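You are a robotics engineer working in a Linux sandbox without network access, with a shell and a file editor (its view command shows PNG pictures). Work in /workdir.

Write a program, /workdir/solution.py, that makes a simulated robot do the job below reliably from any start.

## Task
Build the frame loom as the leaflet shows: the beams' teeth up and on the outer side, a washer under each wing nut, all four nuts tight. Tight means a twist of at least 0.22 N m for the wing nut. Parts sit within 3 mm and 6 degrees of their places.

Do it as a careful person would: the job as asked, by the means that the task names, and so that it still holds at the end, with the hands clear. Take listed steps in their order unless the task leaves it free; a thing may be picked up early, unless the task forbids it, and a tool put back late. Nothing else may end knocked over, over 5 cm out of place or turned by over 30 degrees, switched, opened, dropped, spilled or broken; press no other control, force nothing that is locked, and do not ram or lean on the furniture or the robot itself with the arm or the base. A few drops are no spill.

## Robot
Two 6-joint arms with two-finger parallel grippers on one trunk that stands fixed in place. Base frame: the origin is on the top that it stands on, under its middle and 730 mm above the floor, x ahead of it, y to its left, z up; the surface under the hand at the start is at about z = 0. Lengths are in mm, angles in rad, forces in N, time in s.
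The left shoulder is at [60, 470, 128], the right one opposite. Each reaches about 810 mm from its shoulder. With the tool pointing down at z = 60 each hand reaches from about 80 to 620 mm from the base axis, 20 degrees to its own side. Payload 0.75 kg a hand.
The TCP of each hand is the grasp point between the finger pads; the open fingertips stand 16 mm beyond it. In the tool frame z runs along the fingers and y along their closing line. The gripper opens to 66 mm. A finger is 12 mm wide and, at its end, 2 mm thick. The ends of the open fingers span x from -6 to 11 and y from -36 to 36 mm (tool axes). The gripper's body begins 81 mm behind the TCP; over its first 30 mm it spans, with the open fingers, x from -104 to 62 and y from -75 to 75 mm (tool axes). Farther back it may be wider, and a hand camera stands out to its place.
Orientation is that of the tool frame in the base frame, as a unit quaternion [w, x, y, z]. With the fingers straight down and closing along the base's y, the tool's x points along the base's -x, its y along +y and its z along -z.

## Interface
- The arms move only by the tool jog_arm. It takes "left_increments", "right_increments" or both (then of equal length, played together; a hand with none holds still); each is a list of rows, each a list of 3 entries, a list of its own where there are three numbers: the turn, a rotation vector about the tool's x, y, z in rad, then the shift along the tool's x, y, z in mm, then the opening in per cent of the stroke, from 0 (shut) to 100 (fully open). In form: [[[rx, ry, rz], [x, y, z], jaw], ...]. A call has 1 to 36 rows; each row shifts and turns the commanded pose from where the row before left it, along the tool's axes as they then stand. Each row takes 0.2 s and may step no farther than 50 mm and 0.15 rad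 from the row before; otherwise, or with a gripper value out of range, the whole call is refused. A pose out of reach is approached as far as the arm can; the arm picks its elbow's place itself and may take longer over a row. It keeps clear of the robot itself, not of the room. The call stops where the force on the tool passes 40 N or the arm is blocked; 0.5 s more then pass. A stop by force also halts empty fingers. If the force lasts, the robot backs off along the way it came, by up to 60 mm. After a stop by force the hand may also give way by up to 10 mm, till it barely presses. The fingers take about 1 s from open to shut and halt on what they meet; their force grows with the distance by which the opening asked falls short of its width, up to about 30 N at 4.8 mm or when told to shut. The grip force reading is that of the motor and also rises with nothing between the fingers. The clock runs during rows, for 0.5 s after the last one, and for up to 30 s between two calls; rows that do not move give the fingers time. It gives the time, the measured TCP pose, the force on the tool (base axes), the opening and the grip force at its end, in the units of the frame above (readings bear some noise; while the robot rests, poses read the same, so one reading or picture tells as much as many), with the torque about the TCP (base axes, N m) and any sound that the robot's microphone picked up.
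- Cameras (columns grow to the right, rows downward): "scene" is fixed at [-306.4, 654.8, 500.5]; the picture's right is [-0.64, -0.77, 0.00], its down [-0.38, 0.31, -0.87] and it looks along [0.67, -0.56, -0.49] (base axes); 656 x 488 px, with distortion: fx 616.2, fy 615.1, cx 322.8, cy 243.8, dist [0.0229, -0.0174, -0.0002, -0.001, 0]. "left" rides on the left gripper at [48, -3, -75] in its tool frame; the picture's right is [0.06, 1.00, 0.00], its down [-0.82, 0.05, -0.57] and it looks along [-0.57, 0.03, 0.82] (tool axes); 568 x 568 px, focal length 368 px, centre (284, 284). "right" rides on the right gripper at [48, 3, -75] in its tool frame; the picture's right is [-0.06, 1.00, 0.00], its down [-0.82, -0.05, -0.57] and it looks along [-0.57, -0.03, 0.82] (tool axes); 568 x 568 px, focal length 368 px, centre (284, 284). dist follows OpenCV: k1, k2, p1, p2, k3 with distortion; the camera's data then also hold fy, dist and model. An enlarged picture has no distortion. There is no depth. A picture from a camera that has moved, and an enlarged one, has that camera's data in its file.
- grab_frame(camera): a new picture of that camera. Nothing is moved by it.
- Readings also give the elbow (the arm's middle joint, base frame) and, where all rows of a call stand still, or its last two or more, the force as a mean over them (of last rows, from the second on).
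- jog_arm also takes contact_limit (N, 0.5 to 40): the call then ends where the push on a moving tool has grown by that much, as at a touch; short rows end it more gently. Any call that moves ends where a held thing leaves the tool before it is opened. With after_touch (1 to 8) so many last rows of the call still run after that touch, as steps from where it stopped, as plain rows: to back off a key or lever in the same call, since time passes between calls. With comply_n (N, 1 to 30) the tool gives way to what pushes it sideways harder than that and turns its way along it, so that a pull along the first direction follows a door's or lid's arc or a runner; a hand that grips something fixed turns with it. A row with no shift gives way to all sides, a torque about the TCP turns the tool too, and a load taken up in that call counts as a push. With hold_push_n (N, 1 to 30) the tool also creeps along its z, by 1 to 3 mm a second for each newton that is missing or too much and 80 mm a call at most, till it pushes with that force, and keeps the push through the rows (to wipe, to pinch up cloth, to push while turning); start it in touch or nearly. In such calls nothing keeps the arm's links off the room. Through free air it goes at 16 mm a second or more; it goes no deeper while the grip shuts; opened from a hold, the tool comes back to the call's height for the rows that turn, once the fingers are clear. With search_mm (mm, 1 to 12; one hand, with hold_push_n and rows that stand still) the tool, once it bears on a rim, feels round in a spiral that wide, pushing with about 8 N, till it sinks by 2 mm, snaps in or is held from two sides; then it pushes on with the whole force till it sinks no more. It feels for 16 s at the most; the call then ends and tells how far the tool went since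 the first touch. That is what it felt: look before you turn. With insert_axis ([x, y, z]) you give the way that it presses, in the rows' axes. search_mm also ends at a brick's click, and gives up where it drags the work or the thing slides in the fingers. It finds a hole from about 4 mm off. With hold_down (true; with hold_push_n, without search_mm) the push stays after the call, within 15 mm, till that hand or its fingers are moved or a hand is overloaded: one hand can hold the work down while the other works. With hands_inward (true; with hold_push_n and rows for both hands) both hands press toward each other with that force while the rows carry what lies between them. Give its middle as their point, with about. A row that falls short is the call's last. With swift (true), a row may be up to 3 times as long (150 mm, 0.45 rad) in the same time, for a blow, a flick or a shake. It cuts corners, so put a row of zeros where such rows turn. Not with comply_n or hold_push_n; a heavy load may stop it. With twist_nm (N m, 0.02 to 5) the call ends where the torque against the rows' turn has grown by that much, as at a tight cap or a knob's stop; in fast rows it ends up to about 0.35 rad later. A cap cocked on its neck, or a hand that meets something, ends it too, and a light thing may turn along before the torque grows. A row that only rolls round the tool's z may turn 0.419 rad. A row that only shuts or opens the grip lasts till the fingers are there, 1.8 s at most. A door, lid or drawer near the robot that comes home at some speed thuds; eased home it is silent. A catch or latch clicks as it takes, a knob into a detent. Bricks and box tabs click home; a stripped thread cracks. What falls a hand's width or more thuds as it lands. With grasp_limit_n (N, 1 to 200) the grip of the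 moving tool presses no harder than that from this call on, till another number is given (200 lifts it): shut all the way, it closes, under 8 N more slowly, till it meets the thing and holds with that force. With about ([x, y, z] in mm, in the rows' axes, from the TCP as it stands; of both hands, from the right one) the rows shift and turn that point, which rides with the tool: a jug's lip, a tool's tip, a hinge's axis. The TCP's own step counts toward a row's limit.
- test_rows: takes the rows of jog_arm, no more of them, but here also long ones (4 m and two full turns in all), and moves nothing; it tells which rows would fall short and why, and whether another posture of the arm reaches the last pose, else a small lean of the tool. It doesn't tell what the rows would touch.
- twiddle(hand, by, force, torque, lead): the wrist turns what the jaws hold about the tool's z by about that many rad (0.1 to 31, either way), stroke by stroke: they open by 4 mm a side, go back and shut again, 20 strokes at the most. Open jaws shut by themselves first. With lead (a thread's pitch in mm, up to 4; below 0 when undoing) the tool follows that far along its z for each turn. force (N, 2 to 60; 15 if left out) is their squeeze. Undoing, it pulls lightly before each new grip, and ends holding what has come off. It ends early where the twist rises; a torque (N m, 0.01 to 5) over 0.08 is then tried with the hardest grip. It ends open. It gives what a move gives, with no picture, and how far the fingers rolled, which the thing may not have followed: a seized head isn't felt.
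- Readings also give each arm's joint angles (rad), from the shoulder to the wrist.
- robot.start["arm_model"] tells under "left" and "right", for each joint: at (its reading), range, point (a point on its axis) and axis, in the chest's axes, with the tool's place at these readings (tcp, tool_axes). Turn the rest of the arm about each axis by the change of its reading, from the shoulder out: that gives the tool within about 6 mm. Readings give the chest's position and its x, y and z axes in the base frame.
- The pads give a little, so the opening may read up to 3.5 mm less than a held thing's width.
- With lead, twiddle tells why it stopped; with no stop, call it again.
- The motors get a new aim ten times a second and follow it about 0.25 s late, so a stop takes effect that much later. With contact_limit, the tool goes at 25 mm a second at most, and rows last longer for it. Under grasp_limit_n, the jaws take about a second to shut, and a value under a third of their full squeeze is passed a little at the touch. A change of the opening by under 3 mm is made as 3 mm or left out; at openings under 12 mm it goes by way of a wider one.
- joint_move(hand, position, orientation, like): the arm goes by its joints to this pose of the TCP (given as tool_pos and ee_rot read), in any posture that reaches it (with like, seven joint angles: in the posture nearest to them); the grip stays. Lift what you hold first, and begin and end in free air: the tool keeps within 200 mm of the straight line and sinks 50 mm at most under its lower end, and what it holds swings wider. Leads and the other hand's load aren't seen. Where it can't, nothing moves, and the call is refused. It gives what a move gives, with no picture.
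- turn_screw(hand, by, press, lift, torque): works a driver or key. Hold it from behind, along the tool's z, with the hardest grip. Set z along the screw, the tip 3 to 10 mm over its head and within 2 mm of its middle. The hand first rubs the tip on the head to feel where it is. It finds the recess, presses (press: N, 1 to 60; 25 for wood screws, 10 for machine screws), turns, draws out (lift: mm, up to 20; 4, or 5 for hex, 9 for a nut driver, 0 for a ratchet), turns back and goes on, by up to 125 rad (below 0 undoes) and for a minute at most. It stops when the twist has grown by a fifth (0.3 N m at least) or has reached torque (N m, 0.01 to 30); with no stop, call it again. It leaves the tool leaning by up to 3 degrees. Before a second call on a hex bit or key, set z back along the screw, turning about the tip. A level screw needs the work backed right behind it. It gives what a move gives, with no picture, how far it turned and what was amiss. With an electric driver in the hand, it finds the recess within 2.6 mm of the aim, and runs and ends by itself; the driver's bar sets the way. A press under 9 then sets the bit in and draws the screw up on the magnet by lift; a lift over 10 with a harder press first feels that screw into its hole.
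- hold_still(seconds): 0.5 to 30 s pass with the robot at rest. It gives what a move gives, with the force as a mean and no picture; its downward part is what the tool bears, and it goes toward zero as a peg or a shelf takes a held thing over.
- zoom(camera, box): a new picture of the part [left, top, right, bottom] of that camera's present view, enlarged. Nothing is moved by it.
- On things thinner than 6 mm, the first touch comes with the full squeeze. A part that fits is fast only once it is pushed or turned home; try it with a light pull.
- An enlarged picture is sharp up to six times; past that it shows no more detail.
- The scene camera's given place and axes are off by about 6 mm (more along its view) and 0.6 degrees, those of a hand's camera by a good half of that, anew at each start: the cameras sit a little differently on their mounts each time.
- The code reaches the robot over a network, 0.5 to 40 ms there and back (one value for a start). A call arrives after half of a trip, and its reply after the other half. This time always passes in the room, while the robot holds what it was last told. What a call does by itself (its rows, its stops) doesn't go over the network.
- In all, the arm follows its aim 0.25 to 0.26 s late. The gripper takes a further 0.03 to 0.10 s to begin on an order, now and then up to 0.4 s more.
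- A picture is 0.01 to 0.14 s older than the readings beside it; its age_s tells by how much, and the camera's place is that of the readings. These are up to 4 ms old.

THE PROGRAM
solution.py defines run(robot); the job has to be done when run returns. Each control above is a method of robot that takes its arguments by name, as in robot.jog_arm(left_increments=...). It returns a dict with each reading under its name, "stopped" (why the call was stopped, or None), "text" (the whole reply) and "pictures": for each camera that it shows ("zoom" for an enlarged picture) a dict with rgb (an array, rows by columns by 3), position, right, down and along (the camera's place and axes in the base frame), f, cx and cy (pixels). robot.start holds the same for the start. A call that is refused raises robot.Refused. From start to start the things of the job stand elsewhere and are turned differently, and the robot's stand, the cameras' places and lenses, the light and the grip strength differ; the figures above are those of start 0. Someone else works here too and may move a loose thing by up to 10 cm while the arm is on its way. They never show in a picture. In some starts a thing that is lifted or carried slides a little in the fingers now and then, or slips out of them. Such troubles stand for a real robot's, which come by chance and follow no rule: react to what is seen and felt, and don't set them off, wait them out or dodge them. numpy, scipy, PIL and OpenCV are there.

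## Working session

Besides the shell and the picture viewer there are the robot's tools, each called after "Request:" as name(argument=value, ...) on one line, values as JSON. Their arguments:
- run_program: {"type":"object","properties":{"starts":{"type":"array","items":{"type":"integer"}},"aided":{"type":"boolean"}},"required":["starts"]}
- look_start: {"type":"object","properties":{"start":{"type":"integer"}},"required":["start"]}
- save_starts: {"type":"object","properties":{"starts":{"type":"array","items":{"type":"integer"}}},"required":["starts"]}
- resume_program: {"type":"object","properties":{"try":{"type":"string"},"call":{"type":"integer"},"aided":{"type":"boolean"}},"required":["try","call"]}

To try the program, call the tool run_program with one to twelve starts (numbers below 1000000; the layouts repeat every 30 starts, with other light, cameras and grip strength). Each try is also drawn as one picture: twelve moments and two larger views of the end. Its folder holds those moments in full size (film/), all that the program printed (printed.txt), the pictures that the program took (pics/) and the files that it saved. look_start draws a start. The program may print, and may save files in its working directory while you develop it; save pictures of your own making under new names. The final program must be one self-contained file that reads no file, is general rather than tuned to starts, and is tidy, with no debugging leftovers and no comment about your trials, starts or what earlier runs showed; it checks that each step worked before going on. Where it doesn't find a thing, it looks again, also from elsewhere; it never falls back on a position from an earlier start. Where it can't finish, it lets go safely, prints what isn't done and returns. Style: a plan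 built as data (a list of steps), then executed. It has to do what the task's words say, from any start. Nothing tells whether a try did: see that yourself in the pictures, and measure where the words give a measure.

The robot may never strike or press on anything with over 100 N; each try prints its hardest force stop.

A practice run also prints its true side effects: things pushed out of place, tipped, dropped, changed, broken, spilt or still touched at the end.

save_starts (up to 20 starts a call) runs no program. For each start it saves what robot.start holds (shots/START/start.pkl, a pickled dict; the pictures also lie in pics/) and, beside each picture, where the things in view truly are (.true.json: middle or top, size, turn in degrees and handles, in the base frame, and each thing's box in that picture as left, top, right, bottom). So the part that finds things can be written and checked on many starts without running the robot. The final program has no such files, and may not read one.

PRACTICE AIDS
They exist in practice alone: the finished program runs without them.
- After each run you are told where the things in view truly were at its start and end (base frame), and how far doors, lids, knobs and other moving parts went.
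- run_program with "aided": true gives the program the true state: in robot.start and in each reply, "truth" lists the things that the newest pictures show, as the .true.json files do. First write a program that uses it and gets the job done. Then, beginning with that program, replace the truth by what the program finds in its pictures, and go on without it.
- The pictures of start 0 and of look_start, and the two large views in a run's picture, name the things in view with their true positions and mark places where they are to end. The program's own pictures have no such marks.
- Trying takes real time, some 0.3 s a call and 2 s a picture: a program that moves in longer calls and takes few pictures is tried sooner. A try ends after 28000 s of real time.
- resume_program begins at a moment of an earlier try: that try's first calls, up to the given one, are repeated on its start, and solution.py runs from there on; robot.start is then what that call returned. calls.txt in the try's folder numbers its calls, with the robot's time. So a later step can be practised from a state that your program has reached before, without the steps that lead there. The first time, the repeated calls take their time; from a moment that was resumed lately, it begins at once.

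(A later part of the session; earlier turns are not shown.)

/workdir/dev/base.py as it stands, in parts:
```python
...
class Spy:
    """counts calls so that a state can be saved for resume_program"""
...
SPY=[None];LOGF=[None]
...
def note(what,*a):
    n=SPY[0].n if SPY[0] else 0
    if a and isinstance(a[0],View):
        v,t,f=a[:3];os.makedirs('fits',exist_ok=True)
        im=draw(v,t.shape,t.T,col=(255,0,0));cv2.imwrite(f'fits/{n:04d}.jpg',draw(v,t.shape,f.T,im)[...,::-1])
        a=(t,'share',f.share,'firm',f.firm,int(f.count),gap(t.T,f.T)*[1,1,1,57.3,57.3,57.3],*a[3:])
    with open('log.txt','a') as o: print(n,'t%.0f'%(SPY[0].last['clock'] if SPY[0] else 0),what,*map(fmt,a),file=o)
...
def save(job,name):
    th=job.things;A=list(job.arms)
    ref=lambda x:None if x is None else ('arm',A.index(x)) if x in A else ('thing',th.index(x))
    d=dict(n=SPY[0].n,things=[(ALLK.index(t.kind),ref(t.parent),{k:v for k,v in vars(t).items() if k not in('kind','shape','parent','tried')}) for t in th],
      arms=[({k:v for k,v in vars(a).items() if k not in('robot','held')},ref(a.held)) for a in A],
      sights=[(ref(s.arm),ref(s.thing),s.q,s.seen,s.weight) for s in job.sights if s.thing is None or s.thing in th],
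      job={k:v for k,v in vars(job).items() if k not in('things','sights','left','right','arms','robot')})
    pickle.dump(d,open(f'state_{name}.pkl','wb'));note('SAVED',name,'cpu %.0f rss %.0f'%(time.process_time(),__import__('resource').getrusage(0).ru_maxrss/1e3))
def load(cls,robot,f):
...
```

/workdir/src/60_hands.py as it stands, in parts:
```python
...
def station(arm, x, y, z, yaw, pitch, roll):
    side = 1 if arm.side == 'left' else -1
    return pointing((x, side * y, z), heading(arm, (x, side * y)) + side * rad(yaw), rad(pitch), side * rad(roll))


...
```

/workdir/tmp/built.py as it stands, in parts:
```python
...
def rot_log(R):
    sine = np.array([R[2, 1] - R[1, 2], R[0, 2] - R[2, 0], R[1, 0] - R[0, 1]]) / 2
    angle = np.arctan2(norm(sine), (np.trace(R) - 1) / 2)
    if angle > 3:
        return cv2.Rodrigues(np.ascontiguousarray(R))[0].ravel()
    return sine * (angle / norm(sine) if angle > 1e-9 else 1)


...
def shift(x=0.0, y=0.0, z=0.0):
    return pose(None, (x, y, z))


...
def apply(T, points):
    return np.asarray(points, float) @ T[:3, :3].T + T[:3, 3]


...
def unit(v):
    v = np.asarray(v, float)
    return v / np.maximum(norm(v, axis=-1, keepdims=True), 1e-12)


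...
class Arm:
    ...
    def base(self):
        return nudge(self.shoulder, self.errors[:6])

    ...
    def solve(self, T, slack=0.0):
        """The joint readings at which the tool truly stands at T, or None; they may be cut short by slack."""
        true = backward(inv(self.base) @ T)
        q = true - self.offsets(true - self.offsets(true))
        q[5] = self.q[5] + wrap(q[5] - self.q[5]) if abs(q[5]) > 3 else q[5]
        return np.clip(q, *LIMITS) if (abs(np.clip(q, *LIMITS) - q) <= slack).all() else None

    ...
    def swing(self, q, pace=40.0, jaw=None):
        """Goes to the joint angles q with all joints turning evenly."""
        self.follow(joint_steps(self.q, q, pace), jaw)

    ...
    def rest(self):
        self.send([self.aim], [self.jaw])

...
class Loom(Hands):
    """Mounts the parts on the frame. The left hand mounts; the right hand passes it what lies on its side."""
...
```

```bash
cd /workdir && ls; ls runs 2>/dev/null | tail -5; ls tries 2>/dev/null | tail -30; cat dev/base.py; cat dev/full.py; cat dev/chaos.py; cat tools/sum.py; cat tools/build.py
```

```text
dev
pics
runs
shots
solution.py
src
start0
tmp
tools
034_start47
034_start48
034_start49
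034_start50
034_start51
import sys,os,pickle,time,glob,json
for _f in sorted(glob.glob('/workdir/src/[1-8]*.py')): exec(compile(open(_f).read(),_f,'exec'))
np.set_printoptions(precision=2,suppress=True,linewidth=160)
def draw(v,s,T,im=None,col=(0,255,0),k=1):
    im=cv2.resize(v.rgb,None,fx=k,fy=k,interpolation=cv2.INTER_CUBIC) if im is None else im
    eye=apply(inv(T),v.T[:3,3]);X,o,m=s.outline(eye);X=X[m];m=~s.hides(eye,X+.2*o[m],s.owner[m][:,None]!=np.arange(len(s.stuffs)),-.1);at,d=v.pixels(apply(T,X[m]))
    for u in np.round((at[d>5]+.5)*k-.5).astype(int):
        if 0<=u[0]<im.shape[1] and 0<=u[1]<im.shape[0]: im[u[1],u[0]]=col
    return im
def sheet(ims,cols,f,size=None):
    from PIL import Image
    ims=[cv2.resize(i,(size,size),interpolation=cv2.INTER_AREA) if size else i for i in ims]
    while len(ims)%cols: ims.append(0*ims[0])
    Image.fromarray(np.vstack([np.hstack(ims[i:i+cols]) for i in range(0,len(ims),cols)])).save(f,quality=90)
def loadviews(run,tag,arm):
    out=[]
    for d in pickle.load(open(f'/workdir/runs/{run}/views.pkl','rb')):
        if d['tag']==tag and d['side']==arm.side:
            v=View(dict(rgb=cv2.imdecode(d['rgb'],1),f=d['f'],cx=d['c'][0]+.5,cy=d['c'][1]+.5),arm.grey);v.q=d['q'];v.opening=d['opening'];out.append(arm.place(v))
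    return out
class Spy:
    """counts calls so that a state can be saved for resume_program"""
    def __init__(s,r): s.r=r;s.n=0;s.start=r.start;s.Refused=r.Refused;s.last=r.start;s.truth=[]
    def __getattr__(s,k):
        if k.startswith('__'): raise AttributeError(k)
        f=getattr(s.r,k)
        def g(*a,**o):
            s.n+=1;x=f(*a,**o)
            if 'clock' in x: s.last=x
            s.reply=x;s.truth=x.get('truth',s.truth)
            return x
        return g
SPY=[None];LOGF=[None]
def fmt(x):
    if isinstance(x,np.ndarray) and x.shape==(4,4): return '(%.1f %.1f %.1f|%.1f %.1f %.1f)'%(*x[:3,3],*deg(rot_log(x[:3,:3])))
    if isinstance(x,np.ndarray): return '['+' '.join('%.2f'%v for v in x.ravel())+']'
    if isinstance(x,(float,np.floating)): return '%.2f'%x
    if isinstance(x,Thing): return x.kind.name
    return str(x)
def note(what,*a):
    n=SPY[0].n if SPY[0] else 0
    if a and isinstance(a[0],View):
        v,t,f=a[:3];os.makedirs('fits',exist_ok=True)
        im=draw(v,t.shape,t.T,col=(255,0,0));cv2.imwrite(f'fits/{n:04d}.jpg',draw(v,t.shape,f.T,im)[...,::-1])
        a=(t,'share',f.share,'firm',f.firm,int(f.count),gap(t.T,f.T)*[1,1,1,57.3,57.3,57.3],*a[3:])
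    with open('log.txt','a') as o: print(n,'t%.0f'%(SPY[0].last['clock'] if SPY[0] else 0),what,*map(fmt,a),file=o)
def truth_of(thing,T):
    tr=getattr(SPY[0],'truth',None)
    tr=tr.get('things') if isinstance(tr,dict) else tr
    if not tr: return ''
    m=apply(T,thing.shape.middle);w=thing.kind.name.split()[-1]
    c=[t for t in tr if w in t.get('name','')]
    if not c: return 'no truth'
    P=lambda t:np.array(t['centre'])
    t=min(c,key=lambda t:norm(P(t)-m));return 'TRUE off '+fmt(P(t)-m)+' tilt %s'%t.get('tilt')
ALLK=KINDS+[LEAFLET,STAND]
def save(job,name):
    th=job.things;A=list(job.arms)
    ref=lambda x:None if x is None else ('arm',A.index(x)) if x in A else ('thing',th.index(x))
    d=dict(n=SPY[0].n,things=[(ALLK.index(t.kind),ref(t.parent),{k:v for k,v in vars(t).items() if k not in('kind','shape','parent','tried')}) for t in th],
      arms=[({k:v for k,v in vars(a).items() if k not in('robot','held')},ref(a.held)) for a in A],
      sights=[(ref(s.arm),ref(s.thing),s.q,s.seen,s.weight) for s in job.sights if s.thing is None or s.thing in th],
      job={k:v for k,v in vars(job).items() if k not in('things','sights','left','right','arms','robot')})
    pickle.dump(d,open(f'state_{name}.pkl','wb'));note('SAVED',name,'cpu %.0f rss %.0f'%(time.process_time(),__import__('resource').getrusage(0).ru_maxrss/1e3))
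def load(cls,robot,f):
    d=pickle.load(open(f,'rb'));job=cls.__new__(cls);job.robot=robot;robot.n=d['n'];vars(job).update(d['job'])
    A=job.left,job.right=job.arms=tuple(Arm.__new__(Arm) for _ in range(2));th=job.things=[Thing(ALLK[k],np.eye(4)) for k,_,_ in d['things']]
    de=lambda r:None if r is None else (A if r[0]=='arm' else th)[r[1]]
    for t,(_,p,v) in zip(th,d['things']): vars(t).update(v);t.parent=de(p)
    for a,(v,h) in zip(A,d['arms']): vars(a).update(v);a.held=de(h);a.robot=robot
    job.sights=[]
    for a,t,q,seen,w in d['sights']:
        s=Sight.__new__(Sight);s.arm,s.thing,s.q,s.seen,s.weight=de(a),de(t),q,seen,w;job.sights.append(s)
    return job
exec(open('/workdir/dev/base.py').read())
RESUME=None
def run(robot):
    robot=SPY[0]=Spy(robot)
    if RESUME: job=load(Loom,robot,RESUME)
    else:
        job=Loom(robot);job.done=0;attempt(job,'survey',job.survey,[]);job.near=np.sign(job.frame.T[1,0]);save(job,'0')
        note('missing',[k.name for k in KINDS if job.missing(k)])
    steps=plan(job)
    for i,st in enumerate(steps):
        if i<job.done: continue
        note('STEP',st[0])
        if not attempt(job,*st): print('FAILED',st[0]);break
        job.done=i+1;save(job,str(i+1))
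    attempt(job,'free',job.recover,[]);attempt(job,'retire',job.retire,[])
exec(open('/workdir/dev/base.py').read())
MODES=[({WASHER:4},('wing nut','lease','heddle')),({NUT:4},('washer','wing nut 4','lease','heddle')),({STICK:3,BLOCK:2,BAR:1},('washer','wing nut'))]
OVER=0.6
def run(robot):
    rng=np.random.default_rng(int(abs(robot.start['left_tool_pos'][0]*1000+robot.start['right_tool_pos'][1]*10)))
    st=int(''.join(c for c in os.getcwd().split('start')[-1] if c.isdigit()) or 0) if 'start' in os.getcwd() else int(rng.integers(3))
    DROP,SKIP=MODES[st%3];print('mode',[k.name for k in DROP])
    pick,follow=Hands.pick,Arm.follow;B={}
    def pick2(s,hold):
        pick(s,hold);k=hold.thing.kind;B.clear()
        if DROP.get(k,0)>0 and rng.random()<0.6: B['n']=int(rng.integers(1,10));B['over']=rng.random()<OVER and hold.arm.side=='left'
    def follow2(a,path,jaw=None,learn=True):
        if a.held and 'n' in B:
            for i,q in enumerate(path):
                p=apply(inv(job.frame.T)@a.tool_at(q),a.held.local[:3,3])
                B['n']-=(abs(p[0])<165 and abs(p[1])<110) if B['over'] else 0.8
                if B['n']<=0:
                    B.clear();follow(a,path[:i+1],jaw,learn);DROP[a.held.kind]-=1
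                    if a.held.kind is STICK and a.T[2,3]>60 and rng.random()<.6:
                        q=a.solve(shift(z=25)@a.T@pose(rot_x(rng.choice([-.6,.6]))))
                        if q is not None: follow(a,joint_steps(a.q,q,30))
                    note('CHAOS',a.held,a.held.T)
                    a.grip(min(STROKE,a.opening+12));raise Stopped('chaos')
        follow(a,path,jaw,learn)
    Hands.pick,Arm.follow=pick2,follow2
    robot=SPY[0]=Spy(robot)
    job=Loom(robot);job.done=0;attempt(job,'survey',job.survey,[]);save(job,'0')
    for i,st in enumerate(plan(job)):
        if st[0].startswith(SKIP): continue
        note('STEP',st[0])
        if st[0].startswith('wing'): st=(st[0],job.mount,st[2])
        if not attempt(job,*st): print('FAILED',st[0]);break
        job.done=i+1;save(job,str(i+1))
        if robot.n>800: break
    attempt(job,'free',job.recover,[]);attempt(job,'retire',job.retire,[])
import sys,glob,re,collections
for r in sorted(glob.glob('/workdir/runs/%s_*'%sys.argv[1])):
    L=open(r+'/log.txt').read().splitlines()
    pe=collections.defaultdict(list);n=0;tw=[];last=None
    for l in L:
        m=re.match(r'\d+ t\d+ PECK (.*?) \(',l)
        if m: n+=1;k=m.group(1)
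        if ' CONFIRM' in l and n: pe[k].append(n);n=0
        if ' TWIST ' in l: last=(last or [])+[l.split()[4]]
        if ' CONFIRM' in l and last: tw.append('/'.join(last[-2:]));last=None
    c=lambda w:sum((' %s '%w) in l for l in L)
    print(r.split('/')[-1],L[-1].split()[:2],'pecks',' '.join(k.split()[-1]+':'+','.join(map(str,v)) for k,v in pe.items()),'| tw',' '.join(tw),'| stand',c('STAND'),'move',c('MOVE'),'drag',c('DRAG'),'trouble',c('TROUBLE'))
import glob,re,ast,sys
text=''.join(open(f).read() for f in sorted(glob.glob('/workdir/src/[1-8]*.py')))
lines=[l for l in text.split('\n') if not re.match(r'\s*(note\(|TRACE)',l)]
text='\n'.join(lines).rstrip('\n')+'\n'
ast.parse(text)
assert 'TRACE' not in text and 'truth' not in text and 'robot.last' not in text and '__import__' not in text
open(sys.argv[1] if len(sys.argv)>1 else '/workdir/solution.py','w').write(text)
print(len(text.split('\n')),'lines; longest',max(map(len,text.split('\n'))))
```

```bash
cd /workdir && ls runs | cut -c1-3 | sort | uniq -c | tr '\n' ' '; echo; for r in runs/0{2,3}*; do if [ -f $r/log.txt ] && ! grep -q CHAOS $r/log.txt; then grep -H "TROUBLE" $r/log.txt | grep -iv "not to be found" | grep -i "left the\|leaves\|slip\|held\|no longer" | sed 's/runs.//; s/.log.txt//' | cut -c1-170; fi; done | head -60; ls runs/032_start33
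```

```text
      1 002       1 004       1 005       1 006       3 007       3 008       3 009       3 010       3 011      10 012       3 013       3 014       1 015       1 016       1 017       1 018       1 019       1 020       3 021       4 022       6 023      10 024       1 025       1 026       8 027      10 028       1 029       1 030       6 031      10 032       1 033      12 034 
021_start11:262 t347 TROUBLE washer 1 stopped in row 9 (left hand): the held thing left the tool; the commanded pose is now the measured one
021_start11:299 t393 TROUBLE washer 1 stopped in row 7 (left hand): the held thing left the tool; the commanded pose is now the measured one
021_start11:384 t497 TROUBLE washer 2 stopped in row 9 (left hand): the held thing left the tool; the commanded pose is now the measured one
022_start11:1233 t1584 TROUBLE wing nut 4 stopped in row 2 (right hand): the held thing left the tool; the commanded pose is now the measured one
022_start11:1436 t1876 TROUBLE heddle block 1 stopped in row 11 (left hand): the held thing left the tool; the commanded pose is now the measured one
022_start11:1605 t2071 TROUBLE heddle bar stopped in row 1 (left hand): the held thing left the tool; the commanded pose is now the measured one
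023_start8:953 t1272 TROUBLE wing nut 4 stopped in row 1 (right hand): the held thing left the tool; the commanded pose is now the measured one 
023_start9:136 t203 TROUBLE frame within reach stopped in row 8 (left hand): the held thing left the tool; the commanded pose is now the measured one 
024_start26:455 t594 TROUBLE wing nut 1 stopped in row 4 (left hand): the held thing left the tool; the commanded pose is now the measured one 
024_start26:928 t1301 TROUBLE wing nut 4 stopped in row 2 (left hand): the held thing left the tool; the commanded pose is now the measured one 
024_start26:1215 t1683 TROUBLE heddle bar stopped in row 4 (left hand): the held thing left the tool; the commanded pose is now the measured one 
024_start7:695 t1003 TROUBLE wing nut 3 stopped in row 5 (right hand): the held thing left the tool; the commanded pose is now the measured one 
032_start30:593 t786 TROUBLE wing nut 2 stopped in row 1 (right hand): the held thing left the tool; the commanded pose is now the measured one 
032_start33:597 t809 TROUBLE wing nut 2 stopped in row 7 (right hand): the held thing left the tool; the commanded pose is now the measured one 
032_start33:986 t1421 TROUBLE lease stick stopped in row 7 (left hand): the held thing left the tool; the commanded pose is now the measured one 
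032_start34:1001 t1383 TROUBLE wing nut 4 stopped in row 2 (right hand): the held thing left the tool; the commanded pose is now the measured one 
032_start36:819 t1095 TROUBLE wing nut 3 stopped in row 1 (left hand): the held thing left the tool; the commanded pose is now the measured one 
033_start33:986 t1420 TROUBLE lease stick stopped in row 7 (left hand): the held thing left the tool; the commanded pose is now the measured one 
calls.txt
film
film.png
fits
log.txt
pics
printed.txt
solution.py
state_0.pkl
state_1.pkl
state_10.pkl
state_11.pkl
state_2.pkl
state_3.pkl
state_4.pkl
state_5.pkl
state_6.pkl
state_7.pkl
state_8.pkl
state_9.pkl
```

```bash
cd /workdir && cat > solution.py <<'EOF'
exec(open('/workdir/dev/base.py').read())
def quaternion(R):
    v=rot_log(R);a=norm(v);return np.r_[np.cos(a/2),unit(v)*np.sin(a/2)]
def run(robot):
    robot=SPY[0]=Spy(robot)
    job=Loom(robot)
    for arm in job.arms:
        print(arm.side,arm.q,robot.start[arm.side+'_joint angles'])
        T=station(arm,*PARKED);q=arm.solve(T)
        r=robot.joint_move(hand=arm.side,position=T[:3,3].tolist(),orientation=quaternion(T[:3,:3]).tolist(),like=np.insert(q,2,0).tolist())
        print(r['text'][:900])
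        arm.note(r);print('lag',deg(q-arm.q),gap(arm.read,T)*[1,1,1,57,57,57])
        arm.aim=q.copy()
        arm.rest();print('lag rest',deg(q-arm.q),robot.last[arm.side+'_joint angles'])
        for s in (HIGH_STATIONS[0],PARKED,LOW_STATIONS[0],PARKED):
            arm.swing(arm.solve(station(arm,*s)));print('bias',deg(arm.bias),deg(arm.aim-arm.q))
EOF
python3 - <<'EOF'
import pickle,glob,numpy as np
for f in sorted(glob.glob('/workdir/shots/*/start.pkl'),key=lambda f:int(f.split('/')[-2])):
    s=pickle.load(open(f,'rb'));print(f.split('/')[-2],s['left_joint angles'][3],s['right_joint angles'][3],end=' | ')
EOF
```

```text
0 1.283 0.974 | 1 1.239 0.852 | 2 1.162 0.955 | 3 1.314 0.689 | 4 1.634 0.799 | 5 1.428 0.883 | 6 1.618 0.798 | 7 1.278 0.833 | 8 1.281 0.845 | 9 1.351 0.813 | 10 1.293 1.075 | 11 1.183 1.033 | 12 1.323 1.185 | 13 1.41 1.292 | 14 1.477 0.609 | 15 1.478 1.042 | 16 1.274 0.915 | 17 1.285 0.932 | 18 1.581 0.679 | 19 1.337 0.911 | 20 1.417 0.974 | 21 1.389 0.929 | 22 1.196 1.045 | 23 1.494 0.646 | 24 1.379 0.979 | 25 1.363 1.265 | 26 1.494 0.993 | 27 1.429 0.913 | 28 1.269 1.086 | 29 1.208 1.3 | 44 1.342 0.656 | 48 1.497 0.187 | 
```

Request:
run_program(starts=[48,44])

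```text
start 48: the program crashed; ended at 22 s after 8 calls; force stops 0; side effects: none; picture: runs/036_start48/film.png
truly, at the start (base frame, mm): loom frame middle [397.0, 94.0, 23.0], turned -98.0 degrees; warp beam middle [343.0, 337.0, 12.0], turned -97.0 degrees; warp beam middle [490.0, 397.0, 12.0], turned 179.0 degrees; washer middle [277.0, -125.0, 17.0], turned 84.0 degrees; washer middle [321.0, -130.0, 17.0], turned 84.0 degrees; washer middle [365.0, -135.0, 17.0], turned 84.0 degrees; washer middle [409.0, -139.0, 17.0], turned 84.0 degrees; heddle block middle [163.0, -26.0, 20.0], turned -22.0 degrees; heddle block middle [228.0, 25.0, 20.0], turned -176.0 degrees; heddle bar middle [313.0, 472.0, 12.0], turned 75.0 degrees; lease stick middle [205.0, 189.0, 5.0], turned -4.0 degrees; wing nut middle [571.0, -198.0, 7.0], turned -62.0 degrees; wing nut middle [197.0, 93.0, 16.0], turned -140.0 degrees; wing nut middle [447.0, -288.0, 7.0], turned -35.0 degrees; wing nut middle [529.0, -274.0, 7.0], turned -30.0 degrees; parts board middle [339.0, -164.0, 8.0], turned -96.0 degrees
truly, at the end (base frame, mm): loom frame middle [397.0, 94.0, 23.0], turned -98.0 degrees; warp beam middle [343.0, 337.0, 12.0], turned -97.0 degrees; warp beam middle [490.0, 397.0, 12.0], turned 179.0 degrees; washer middle [277.0, -125.0, 17.0], turned 84.0 degrees; washer middle [321.0, -130.0, 17.0], turned 84.0 degrees; washer middle [365.0, -135.0, 17.0], turned 84.0 degrees; washer middle [409.0, -139.0, 17.0], turned 84.0 degrees; heddle block middle [163.0, -26.0, 20.0], turned -22.0 degrees; heddle block middle [228.0, 25.0, 20.0], turned -176.0 degrees; heddle bar middle [313.0, 472.0, 12.0], turned 75.0 degrees; lease stick middle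 [205.0, 189.0, 5.0], turned -4.0 degrees; wing nut middle [571.0, -198.0, 7.0], turned -62.0 degrees; wing nut middle [197.0, 93.0, 16.0], turned -140.0 degrees; wing nut middle [447.0, -288.0, 7.0], turned -35.0 degrees; wing nut middle [529.0, -274.0, 7.0], turned -30.0 degrees; parts board middle [339.0, -164.0, 8.0], turned -96.0 degrees

right_opening: 66.0
right_grasp_force: 0.1
right_joint angles: [0.995, 0.963, 0.0, 0.112, 0.002, 2.107, 0.984]
right_elbow: [213.0, -234.8, 250.0]
chest position: [-0.1, 0.0, 128.0]
chest axes: [[1.0, 0.0001, 0.0], [-0.0001, 1.0, 0.0], [0.0, 0.0, 1.0]]
lag [ 0.42 -0.77  0.15 -0.22 -0.19  0.41] [-1.2   0.7   1.9  -0.23 -0.8   0.  ]
lag rest [ 0.34 -0.61 -0.15 -0.23 -0.05  0.22] [0.005, -0.518, 0.0, 2.059, -0.002, 1.614, 0.002]
bias [ 0.   -0.54 -0.96 -0.14 -0.26 -0.42] [-0.2  -0.1  -1.29 -0.22 -0.31 -0.67]
bias [ 0.21 -0.29 -0.31 -0.15 -0.01  0.25] [ 0.41 -0.61  0.02 -0.07  0.04  0.5 ]
bias [ 0.1  -0.9  -0.71 -0.25  0.02  0.16] [-0.1  -0.36 -1.04 -0.33  0.07  0.41]
bias [ 0.01 -0.41 -0.09  0.1  -0.18 -0.25] [ 0.21 -0.73  0.24  0.18 -0.23 -0.5 ]
right [ 1.    0.92  0.2  -0.    2.07  0.99] [0.995, 0.922, 0.0, 0.187, 0.002, 2.073, 0.984]
clock: 21.2
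left_tool_pos: [259.6, 469.2, 234.4]
left_ee_rot: [0.008, 0.002, 1.0, -0.003]
left_force: [1.3, 0.2, 1.9]
left_torque: [-0.01, 0.0, -0.02]
left_opening: 66.0
left_grasp_force: 0.2
left_joint angles: [-0.002, -0.539, 0.0, 2.049, 0.005, 1.616, -0.005]
left_elbow: [-43.1, 470.1, 416.0]
right_tool_pos: [440.0, -128.0, 249.7]
right_ee_rot: [0.001, -0.003, 1.0, 0.0]
right_force: [-0.2, 0.1, -1.0]
right_torque: [0.06, -0.04, -0.03]
right_opening: 66.0
right_grasp_force: 0.0
right_joint angles: [0.733, 0.894, 0.0, 0.035, 0.0, 2.213, 0.728]
right_elbow: [261.0, -288.9, 270.0]
chest position: [-0.1, 0.0, 128.0]
chest axes: [[1.0, 0.0, 0.0], [0.0, 1.0, 0.0], [0.0, 0.0, 1.0]]
lag [-42.01 -72.09  97.02   0.09 -24.84 -41.63] [-180.   -342.    -19.7     0.      0.11   -0.34]
Traceback (most recent call last):
  File "solution.py", line 14, in run
    arm.rest();print('lag rest',deg(q-arm.q),robot.last[arm.side+'_joint angles'])
    ~~~~~~~~^^
  File "/workdir/src/40_arm.py", line 220, in rest
    self.send([self.aim], [self.jaw])
    ~~~~~~~~~^^^^^^^^^^^^^^^^^^^^^^^^
  File "/workdir/src/40_arm.py", line 146, in send
    self.play(rows, **options)
    ~~~~~~~~~^^^^^^^^^^^^^^^^^
  File "/workdir/src/40_arm.py", line 155, in play
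    raise Stopped(reply['stopped'] or 'the hand fell short in ' + short[0])
<run_path>.Stopped: stopped in row 1 (right hand): the arm was blocked; the commanded pose is now the measured one

start 44: the program ran to its end; ended at 38 s after 12 calls; force stops 0; side effects: none; picture: runs/036_start44/film.png
truly, at the start (base frame, mm): loom frame middle [396.0, 214.0, 23.0], turned -88.0 degrees; warp beam middle [402.0, 407.0, 12.0], turned -93.0 degrees; warp beam middle [257.0, 570.0, 12.0], turned 90.0 degrees; washer middle [352.0, -18.0, 17.0], turned 81.0 degrees; washer middle [395.0, -25.0, 17.0], turned 81.0 degrees; washer middle [439.0, -31.0, 17.0], turned 81.0 degrees; washer middle [482.0, -38.0, 17.0], turned 81.0 degrees; heddle block middle [133.0, 0.0, 20.0], turned 62.0 degrees; heddle block middle [264.0, 155.0, 20.0], turned 88.0 degrees; heddle bar middle [336.0, 482.0, 12.0], turned -79.0 degrees; lease stick middle [132.0, 282.0, 5.0], turned -47.0 degrees; wing nut middle [248.0, -140.0, 7.0], turned 28.0 degrees; wing nut middle [473.0, -93.0, 15.0], turned -129.0 degrees; wing nut middle [486.0, -180.0, 7.0], turned 27.0 degrees; wing nut middle [226.0, 28.0, 7.0], turned -169.0 degrees; parts board middle [412.0, -60.0, 8.0], turned -99.0 degrees
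truly, at the end (base frame, mm): loom frame middle [396.0, 214.0, 23.0], turned -88.0 degrees; warp beam middle [402.0, 407.0, 12.0], turned -93.0 degrees; warp beam middle [257.0, 570.0, 12.0], turned 90.0 degrees; washer middle [352.0, -18.0, 17.0], turned 81.0 degrees; washer middle [395.0, -25.0, 17.0], turned 81.0 degrees; washer middle [439.0, -31.0, 17.0], turned 81.0 degrees; washer middle [482.0, -38.0, 17.0], turned 81.0 degrees; heddle block middle [133.0, 0.0, 20.0], turned 62.0 degrees; heddle block middle [264.0, 155.0, 20.0], turned 88.0 degrees; heddle bar middle [336.0, 482.0, 12.0], turned -79.0 degrees; lease stick middle [132.0, 282.0, 5.0], turned -47.0 degrees; wing nut middle [248.0, -140.0, 7.0], turned 28.0 degrees; wing nut middle [473.0, -93.0, 15.0], turned -129.0 degrees; wing nut middle [486.0, -180.0, 7.0], turned 27.0 degrees; wing nut middle [226.0, 28.0, 7.0], turned -169.0 degrees; kit box left lid wing middle [259.0, -446.0, 2.0], turned to 0.0 degrees (shut 90.0, open 0.0)
truly, parts that move: kit box left lid wing turns from 90 (shut) to 0 (open) degrees: 0 at the start, 0 to 0 on the way, 0 at the end
-0.65] [0.653, -0.068, 0.0, 1.342, 0.0, 1.885, 0.649]
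clock: 1.6
left_tool_pos: [260.3, 468.8, 227.7]
left_ee_rot: [-0.005, 0.001, 1.0, 0.001]
left_force: [1.7, 0.0, 1.1]
left_torque: [0.0, 0.01, 0.03]
left_opening: 65.9
left_grasp_force: 0.1
left_joint angles: [0.007, -0.52, 0.0, 2.059, -0.002, 1.613, 0.003]
left_elbow: [-37.0, 471.0, 418.2]
right_tool_pos: [285.7, -39.5, 256.4]
right_ee_rot: [-0.003, -0.004, 1.0, -0.01]
right_force: [1.2, 1.0, 0.5]
right_torque: [0.02, 0.01, 0.0]
right_opening: 65.9
right_grasp_force: 0.1
right_joint angles: [1.089, 0.557, 0.0, 0.656, -0.002, 1.95, 1.079]
right_elbow: [157.0, -285.0, 350.9]
chest position: [-0.0, -0.1, 128.0]
chest axes: [[1.0, 0.0, 0.0], [0.0, 1.0, 0.0], [0.0, 0.0, 1.0]]
lag [ 0.45 -0.43 -0.15 -0.11  0.01  0.31] [-0.3   1.2   2.3  -0.11 -0.57  0.14]
lag rest [ 0.31 -0.37 -0.33 -0.11  0.01  0.17] [0.005, -0.52, 0.0, 2.061, -0.002, 1.613, 0.003]
bias [-0.22 -0.5  -1.03 -0.1  -0.15 -0.49] [-0.42 -0.07 -1.36 -0.18 -0.2  -0.74]
bias [-0.13 -0.36 -0.1   0.35 -0.31 -0.06] [ 0.07 -0.68  0.23  0.43 -0.26  0.19]
bias [ 0.12 -0.29 -1.43 -0.08  0.28  0.4 ] [-0.08  0.25 -1.76 -0.16  0.33  0.65]
bias [ 0.46 -0.06 -0.47 -0.09 -0.22  0.38] [ 0.66 -0.38 -0.14 -0.01 -0.27  0.13]
right [1.09 0.56 0.65 0.   1.95 1.08] [1.089, 0.557, 0.0, 0.656, 0.002, 1.951, 1.079]
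clock: 20.8
left_tool_pos: [260.6, 469.0, 235.3]
left_ee_rot: [0.005, 0.001, 1.0, 0.001]
left_force: [0.8, 0.6, 1.3]
left_torque: [-0.04, 0.02, -0.02]
left_opening: 65.9
left_grasp_force: 0.0
left_joint angles: [0.005, -0.532, 0.0, 2.042, -0.002, 1.621, 0.003]
left_elbow: [-40.8, 471.1, 417.1]
right_tool_pos: [260.3, -468.5, 227.6]
right_ee_rot: [-0.008, 0.0, 1.0, 0.0]
right_force: [1.3, -0.1, 0.2]
right_torque: [0.03, 0.03, -0.04]
right_opening: 65.9
right_grasp_force: 0.1
right_joint angles: [0.009, -0.515, 0.0, 2.058, 0.0, 1.616, 0.007]
right_elbow: [-35.9, -471.1, 418.1]
chest position: [-0.0, -0.1, 128.0]
chest axes: [[1.0, 0.0, 0.0], [0.0, 1.0, 0.0], [0.0, 0.0, 1.0]]
lag [-0.42 -0.67 -0.01 -0.01 -0.23 -0.45] [-0.3  -1.5   2.4   0.   -0.91  0.03]
lag rest [-0.42 -0.61 -0.09 -0.01 -0.22 -0.45] [0.009, -0.517, 0.0, 2.059, 0.0, 1.616, 0.007]
bias [-0.03 -0.4  -1.9   0.07  0.79  0.52] [ 0.17  0.03 -2.23  0.15  0.74  0.77]
bias [-0.07 -0.33 -0.56 -0.15  0.29 -0.36] [-0.27 -0.65 -0.23 -0.23  0.34 -0.61]
bias [ 0.06 -1.18  0.14 -0.02 -0.53  0.03] [ 0.26 -0.64 -0.19  0.06 -0.48 -0.22]
bias [-0.14 -0.62 -0.5   0.1   0.24  0.15] [-0.34 -0.94 -0.17  0.02  0.19  0.4 ]
```

```bash
cd /workdir && cat runs/036_start48/calls.txt | cut -c1-400; cat runs/036_start48/printed.txt | sed -n 1,3p; grep -l "kit box" -r shots/*/pics/*.true.json | head; python3 -c "
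from PIL import Image
a=Image.open('runs/036_start44/film.png');print(a.size);a.resize((a.width*2//3,a.height*2//3)).save('tmp/a.png')"
```

```text
1 1.4 s joint_move
2 2.1 s jog_arm
3 6.5 s jog_arm
4 10.9 s jog_arm
5 14.6 s jog_arm
6 18.3 s jog_arm
7 21.2 s joint_move
8 22.4 s jog_arm
left [-0.48 -0.03  1.5  -0.    1.69 -0.48] [0.48, -0.03, 0.0, 1.497, 0.0, 1.695, 0.476]
clock: 1.4
left_tool_pos: [261.2, 469.3, 228.1]
(1280, 1000)
```

View /workdir/tmp/a.png

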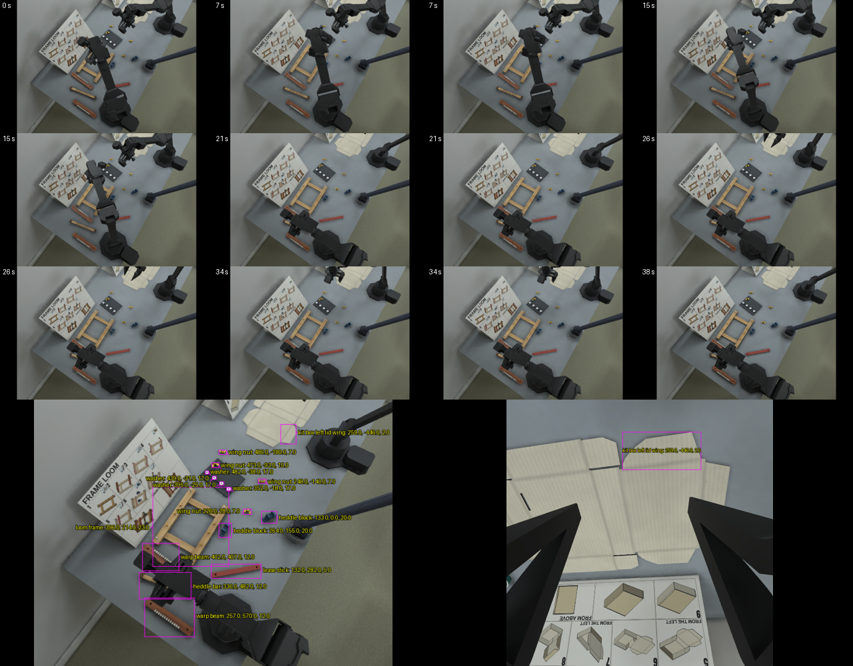

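```bash
cd /workdir && python3 - <<'EOF'
from PIL import Image
import glob
fs=sorted(glob.glob('shots/*/pics/000_scene.png'),key=lambda f:int(f.split('/')[1]))
print(len(fs))
W,H=262,195
im=Image.new('RGB',(W*6,H*6))
for i,f in enumerate(fs): im.paste(Image.open(f).resize((W,H)),(i%6*W,i//6*H))
im.save('tmp/a.jpg',quality=85)
EOF
grep -h -o "at the end.*" runs/03[24]_*/printed.txt | head -3
```

```text
32
```

View /workdir/tmp/a.jpg

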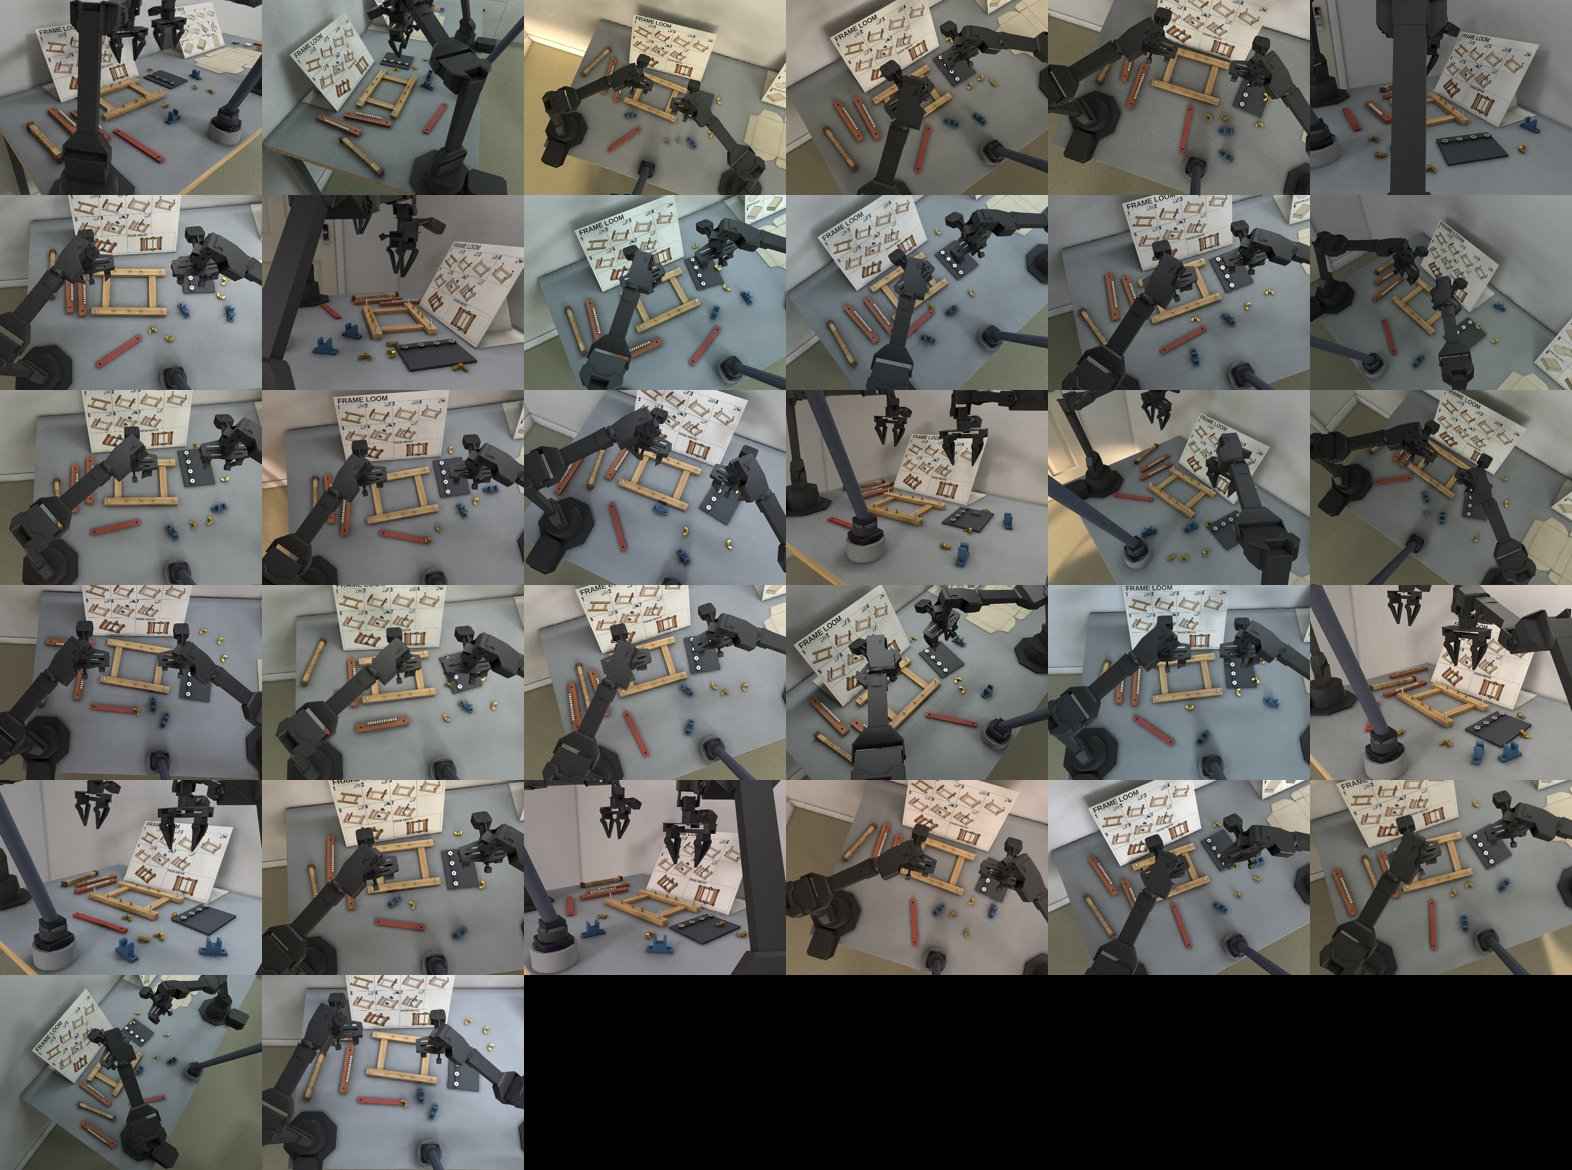

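```bash
cd /workdir && cat > tmp/top.py <<'EOF'
import json,cv2,numpy as np,sys
def top(s):
    c=json.load(open(f'shots/{s}/pics/000_scene.json'));im=cv2.imread(f'shots/{s}/pics/000_scene.png')
    X,Y=np.meshgrid(np.arange(900,-50,-2.5),np.arange(700,-900,-2.5),indexing='ij');P=np.stack([X,Y,0*X],-1)-c['position']
    L=P@np.array([c['right'],c['down'],c['along']]).T;u=L[...,0]/L[...,2]*c['f']+c['cx'];v=L[...,1]/L[...,2]*c['f']+c['cy']
    u[L[...,2]<10]=-9
    o=cv2.remap(im,u.astype(np.float32),v.astype(np.float32),cv2.INTER_LINEAR)
    for x in range(0,901,100): o[int((900-x)/2.5)%380,::4]=(0,255,255)
    for y in range(-800,701,100): o[::4,int((700-y)/2.5)]=(0,255,255) if y else (0,0,255)
    return cv2.putText(o,str(s),(5,20),0,.7,(255,255,255),2)
S=sys.argv[1:];ims=[top(s) for s in S]
cv2.imwrite('tmp/a.jpg',np.vstack([np.hstack(ims[i:i+2]) for i in range(0,len(ims),2)]))
EOF
python3 tmp/top.py 0 2 8 17 28 21; cat shots/0/pics/000_scene.json | head -c 600; sed -n '/^right \[/,$p' runs/036_start48/printed.txt | head -5; ls runs/036_start48
```

```text
{"position": [-306.4, 654.8, 500.5], "right": [-0.6389, -0.7693, 0.0], "down": [-0.3776, 0.3136, -0.8712], "along": [0.6702, -0.5567, -0.4909], "f": 616.2, "cx": 322.8, "cy": 243.8, "fy": 615.1, "dist": [0.0229, -0.0174, -0.0002, -0.001, 0], "model": "radial", "age_s": 0.095}right [ 1.    0.92  0.2  -0.    2.07  0.99] [0.995, 0.922, 0.0, 0.187, 0.002, 2.073, 0.984]
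clock: 21.2
left_tool_pos: [259.6, 469.2, 234.4]
left_ee_rot: [0.008, 0.002, 1.0, -0.003]
left_force: [1.3, 0.2, 1.9]
calls.txt
film
film.png
pics
printed.txt
solution.py
```

View /workdir/tmp/a.jpg

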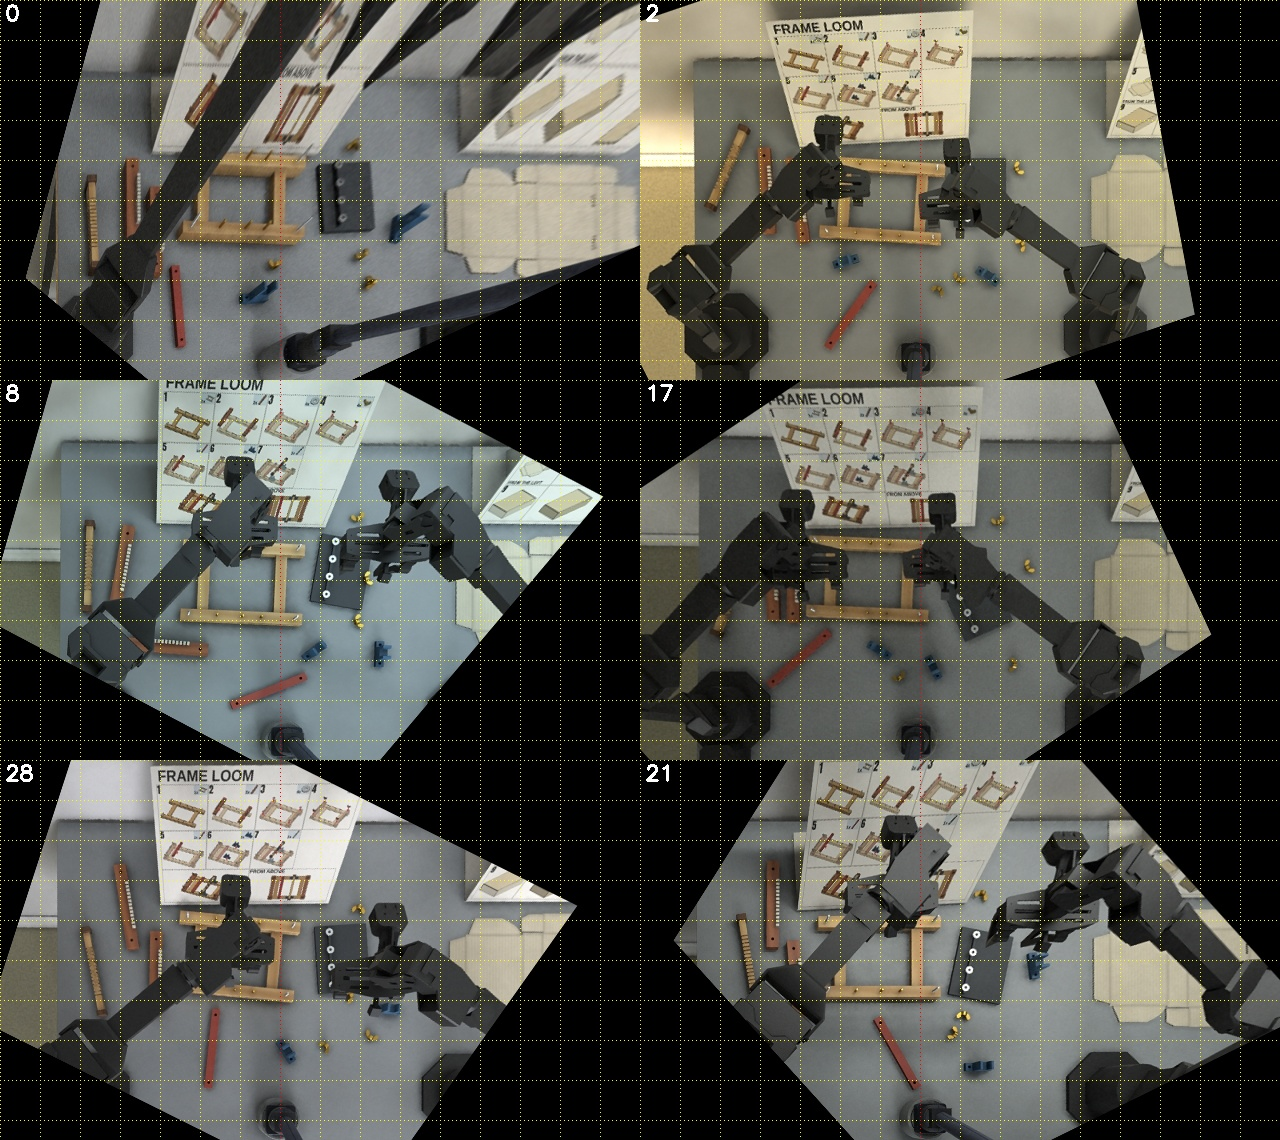

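```bash
cd /workdir && cat > solution.py <<'EOF'
exec(open('/workdir/dev/base.py').read())
def quaternion(R):
    v=rot_log(R);a=norm(v);return np.r_[np.cos(a/2),unit(v)*np.sin(a/2)]
def run(robot):
    robot=SPY[0]=Spy(robot)
    job=Loom(robot);arm=job.right
    def show(w,r):
        arm.note(r);print(w,r['stopped'],r['right_joint angles'],r['right_tool_pos'],[(k,v) for k,v in r.items() if not k.startswith(('left','right','chest','pic','text','clock','stopped'))])
    def out(d,n=1,rest=2):
        u=unit(apply(arm.read,-HAND*EZ)-arm.shoulder[:3,3])@arm.read[:3,:3]
        show('out %s'%d,robot.jog_arm(right_increments=[[[0,0,0],(u*d/n).tolist(),100]]*n+[[[0,0,0],[0,0,0],100]]*rest))
    show('start',robot.start)
    out(0)
    out(-3)
    out(6)
    out(-10)
    out(20)
    out(-25,5)
    out(20)
    out(-40,1)
    T=station(arm,*PARKED);q=arm.solve(T)
    for P in (arm.read@shift(z=40),T):
        try: show('jm',robot.joint_move(hand=arm.side,position=P[:3,3].tolist(),orientation=quaternion(P[:3,:3]).tolist(),like=np.insert(q,2,0).tolist()))
        except Exception as e: print(e)
EOF
```

```text
(no output)
```

Request:
run_program(starts=[48])

```text
start 48: the program ran to its end; ended at 12 s after 10 calls; force stops 0; side effects: none; picture: runs/037_start48/film.png
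truly, at the start (base frame, mm): loom frame middle [397.0, 94.0, 23.0], turned -98.0 degrees; warp beam middle [343.0, 337.0, 12.0], turned -97.0 degrees; warp beam middle [490.0, 397.0, 12.0], turned 179.0 degrees; washer middle [277.0, -125.0, 17.0], turned 84.0 degrees; washer middle [321.0, -130.0, 17.0], turned 84.0 degrees; washer middle [365.0, -135.0, 17.0], turned 84.0 degrees; washer middle [409.0, -139.0, 17.0], turned 84.0 degrees; heddle block middle [163.0, -26.0, 20.0], turned -22.0 degrees; heddle block middle [228.0, 25.0, 20.0], turned -176.0 degrees; heddle bar middle [313.0, 472.0, 12.0], turned 75.0 degrees; lease stick middle [205.0, 189.0, 5.0], turned -4.0 degrees; wing nut middle [571.0, -198.0, 7.0], turned -62.0 degrees; wing nut middle [197.0, 93.0, 16.0], turned -140.0 degrees; wing nut middle [447.0, -288.0, 7.0], turned -35.0 degrees; wing nut middle [529.0, -274.0, 7.0], turned -30.0 degrees; parts board middle [339.0, -164.0, 8.0], turned -96.0 degrees
truly, at the end (base frame, mm): loom frame middle [397.0, 94.0, 23.0], turned -98.0 degrees; warp beam middle [343.0, 337.0, 12.0], turned -97.0 degrees; warp beam middle [490.0, 397.0, 12.0], turned 179.0 degrees; washer middle [277.0, -125.0, 17.0], turned 84.0 degrees; washer middle [321.0, -130.0, 17.0], turned 84.0 degrees; washer middle [365.0, -135.0, 17.0], turned 84.0 degrees; washer middle [409.0, -139.0, 17.0], turned 84.0 degrees; heddle block middle [163.0, -26.0, 20.0], turned -22.0 degrees; heddle block middle [228.0, 25.0, 20.0], turned -176.0 degrees; heddle bar middle [313.0, 472.0, 12.0], turned 75.0 degrees; lease stick middle [205.0, 189.0, 5.0], turned -4.0 degrees; wing nut middle [571.0, -198.0, 7.0], turned -62.0 degrees; wing nut middle [197.0, 93.0, 16.0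], turned -140.0 degrees; wing nut middle [447.0, -288.0, 7.0], turned -35.0 degrees; wing nut middle [529.0, -274.0, 7.0], turned -30.0 degrees; parts board middle [339.0, -164.0, 8.0], turned -96.0 degrees
start None [0.995, 0.922, 0.0, 0.187, 0.002, 2.073, 0.984] [351.4, -20.9, 196.7] [('arm_model', {'left': {'at': [0.47997, -0.03019, 0.0, 1.49819, 0.00017, 1.69402, 0.47735], 'range': [[-3.05433, 3.05433], [-1.81514, 1.22173], [0.0, 0.0], [0.03491, 3.10669], [-3.05433, 3.05433], [-1.8326, 2.19911], [-3.05433, 3.05433]], 'point': [[60.0, 470.0, -48.0], [60.0, 470.0, 0.0], [60.0, 470.0, 0.0], [104.8, 446.7, 301.7], [281.2, 354.8, 322.2], [369.5, 308.9, 332.5], [367.5, 309.9, 227.7]], 'axis': [[0.0, 0.0, -1.0], [0.4618, 0.887, 0.0], [0.0, 0.0, 0.0], [0.4618, 0.887, 0.0], [-0.8823, 0.4593, -0.1026], [0.4618, 0.887, -0.0002], [0.0183, -0.0092, 0.9998]], 'slides': [False, False, False, False, False, False, False], 'tcp': [365.9, 310.7, 132.8], 'tool_axes': [[-0.9998, 0.0019, 0.0175], [0.0021, 1.0, 0.0092], [-0.0175, 0.0092, -0.9998]]}, 'right': {'at': [0.99484, 0.92084, 0.0, 0.18692, 0.00227, 2.07415, 0.98402], 'range': [[-3.05433, 3.05433], [-1.81514, 1.22173], [0.0, 0.0], [0.03491, 3.10669], [-3.05433, 3.05433], [-1.8326, 2.19911], [-3.05433, 3.05433]], 'point': [[60.0, -470.0, -48.0], [60.0, -470.0, 0.0], [60.0, -470.0, 0.0], [209.7, -239.5, 134.2], [307.2, -89.4, 223.5], [355.9, -14.4, 268.2], [353.4, -17.8, 163.5]], 'axis': [[0.0, 0.0, 1.0], [-0.8387, 0.5447, 0.0], [0.0, 0.0, 0.0], [-0.8387, 0.5447, 0.0], [0.4873, 0.7503, 0.4467], [-0.8392, 0.5438, 0.002], [-0.0236, -0.0328, -0.9992]], 'slides': [False, False, False, False, False, False, False], 'tcp': [351.3, -20.9, 68.6], 'tool_axes': [[-0.9997, -0.0107, 0.0232], [-0.0115, 0.9994, -0.0325], [-0.0228, -0.0327, -0.9992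]]}})]
out 0 None [0.995, 0.937, 0.0, 0.185, 0.002, 2.075, 0.984] [352.0, -20.0, 188.1] []
out -3 None [0.995, 0.99, 0.0, 0.037, 0.003, 2.157, 0.984] [349.3, -23.9, 198.9] []
out 6 None [0.995, 0.949, 0.0, 0.161, 0.002, 2.086, 0.984] [351.8, -20.0, 187.9] []
out -10 None [0.995, 0.993, 0.0, 0.037, 0.002, 2.173, 0.984] [347.8, -26.1, 197.4] []
out 20 None [0.995, 0.962, 0.0, 0.138, 0.002, 2.098, 0.984] [352.0, -20.0, 187.5] []
out -25 None [0.995, 0.997, 0.0, 0.037, 0.002, 2.189, 0.984] [346.1, -28.7, 196.1] []
out 20 None [0.995, 0.997, 0.0, 0.035, 0.002, 2.169, 0.984] [348.1, -25.6, 195.8] []
out -40 None [0.995, 0.997, 0.0, 0.035, 0.002, 2.169, 0.984] [348.1, -25.5, 195.8] []
jm None [0.997, 1.066, 0.0, 0.033, 0.002, 2.178, 0.984] [348.9, -23.9, 158.9] []
jm None [0.506, 0.89, 0.0, 0.035, 0.005, 2.213, 0.508] [506.4, -221.4, 251.2] []
```

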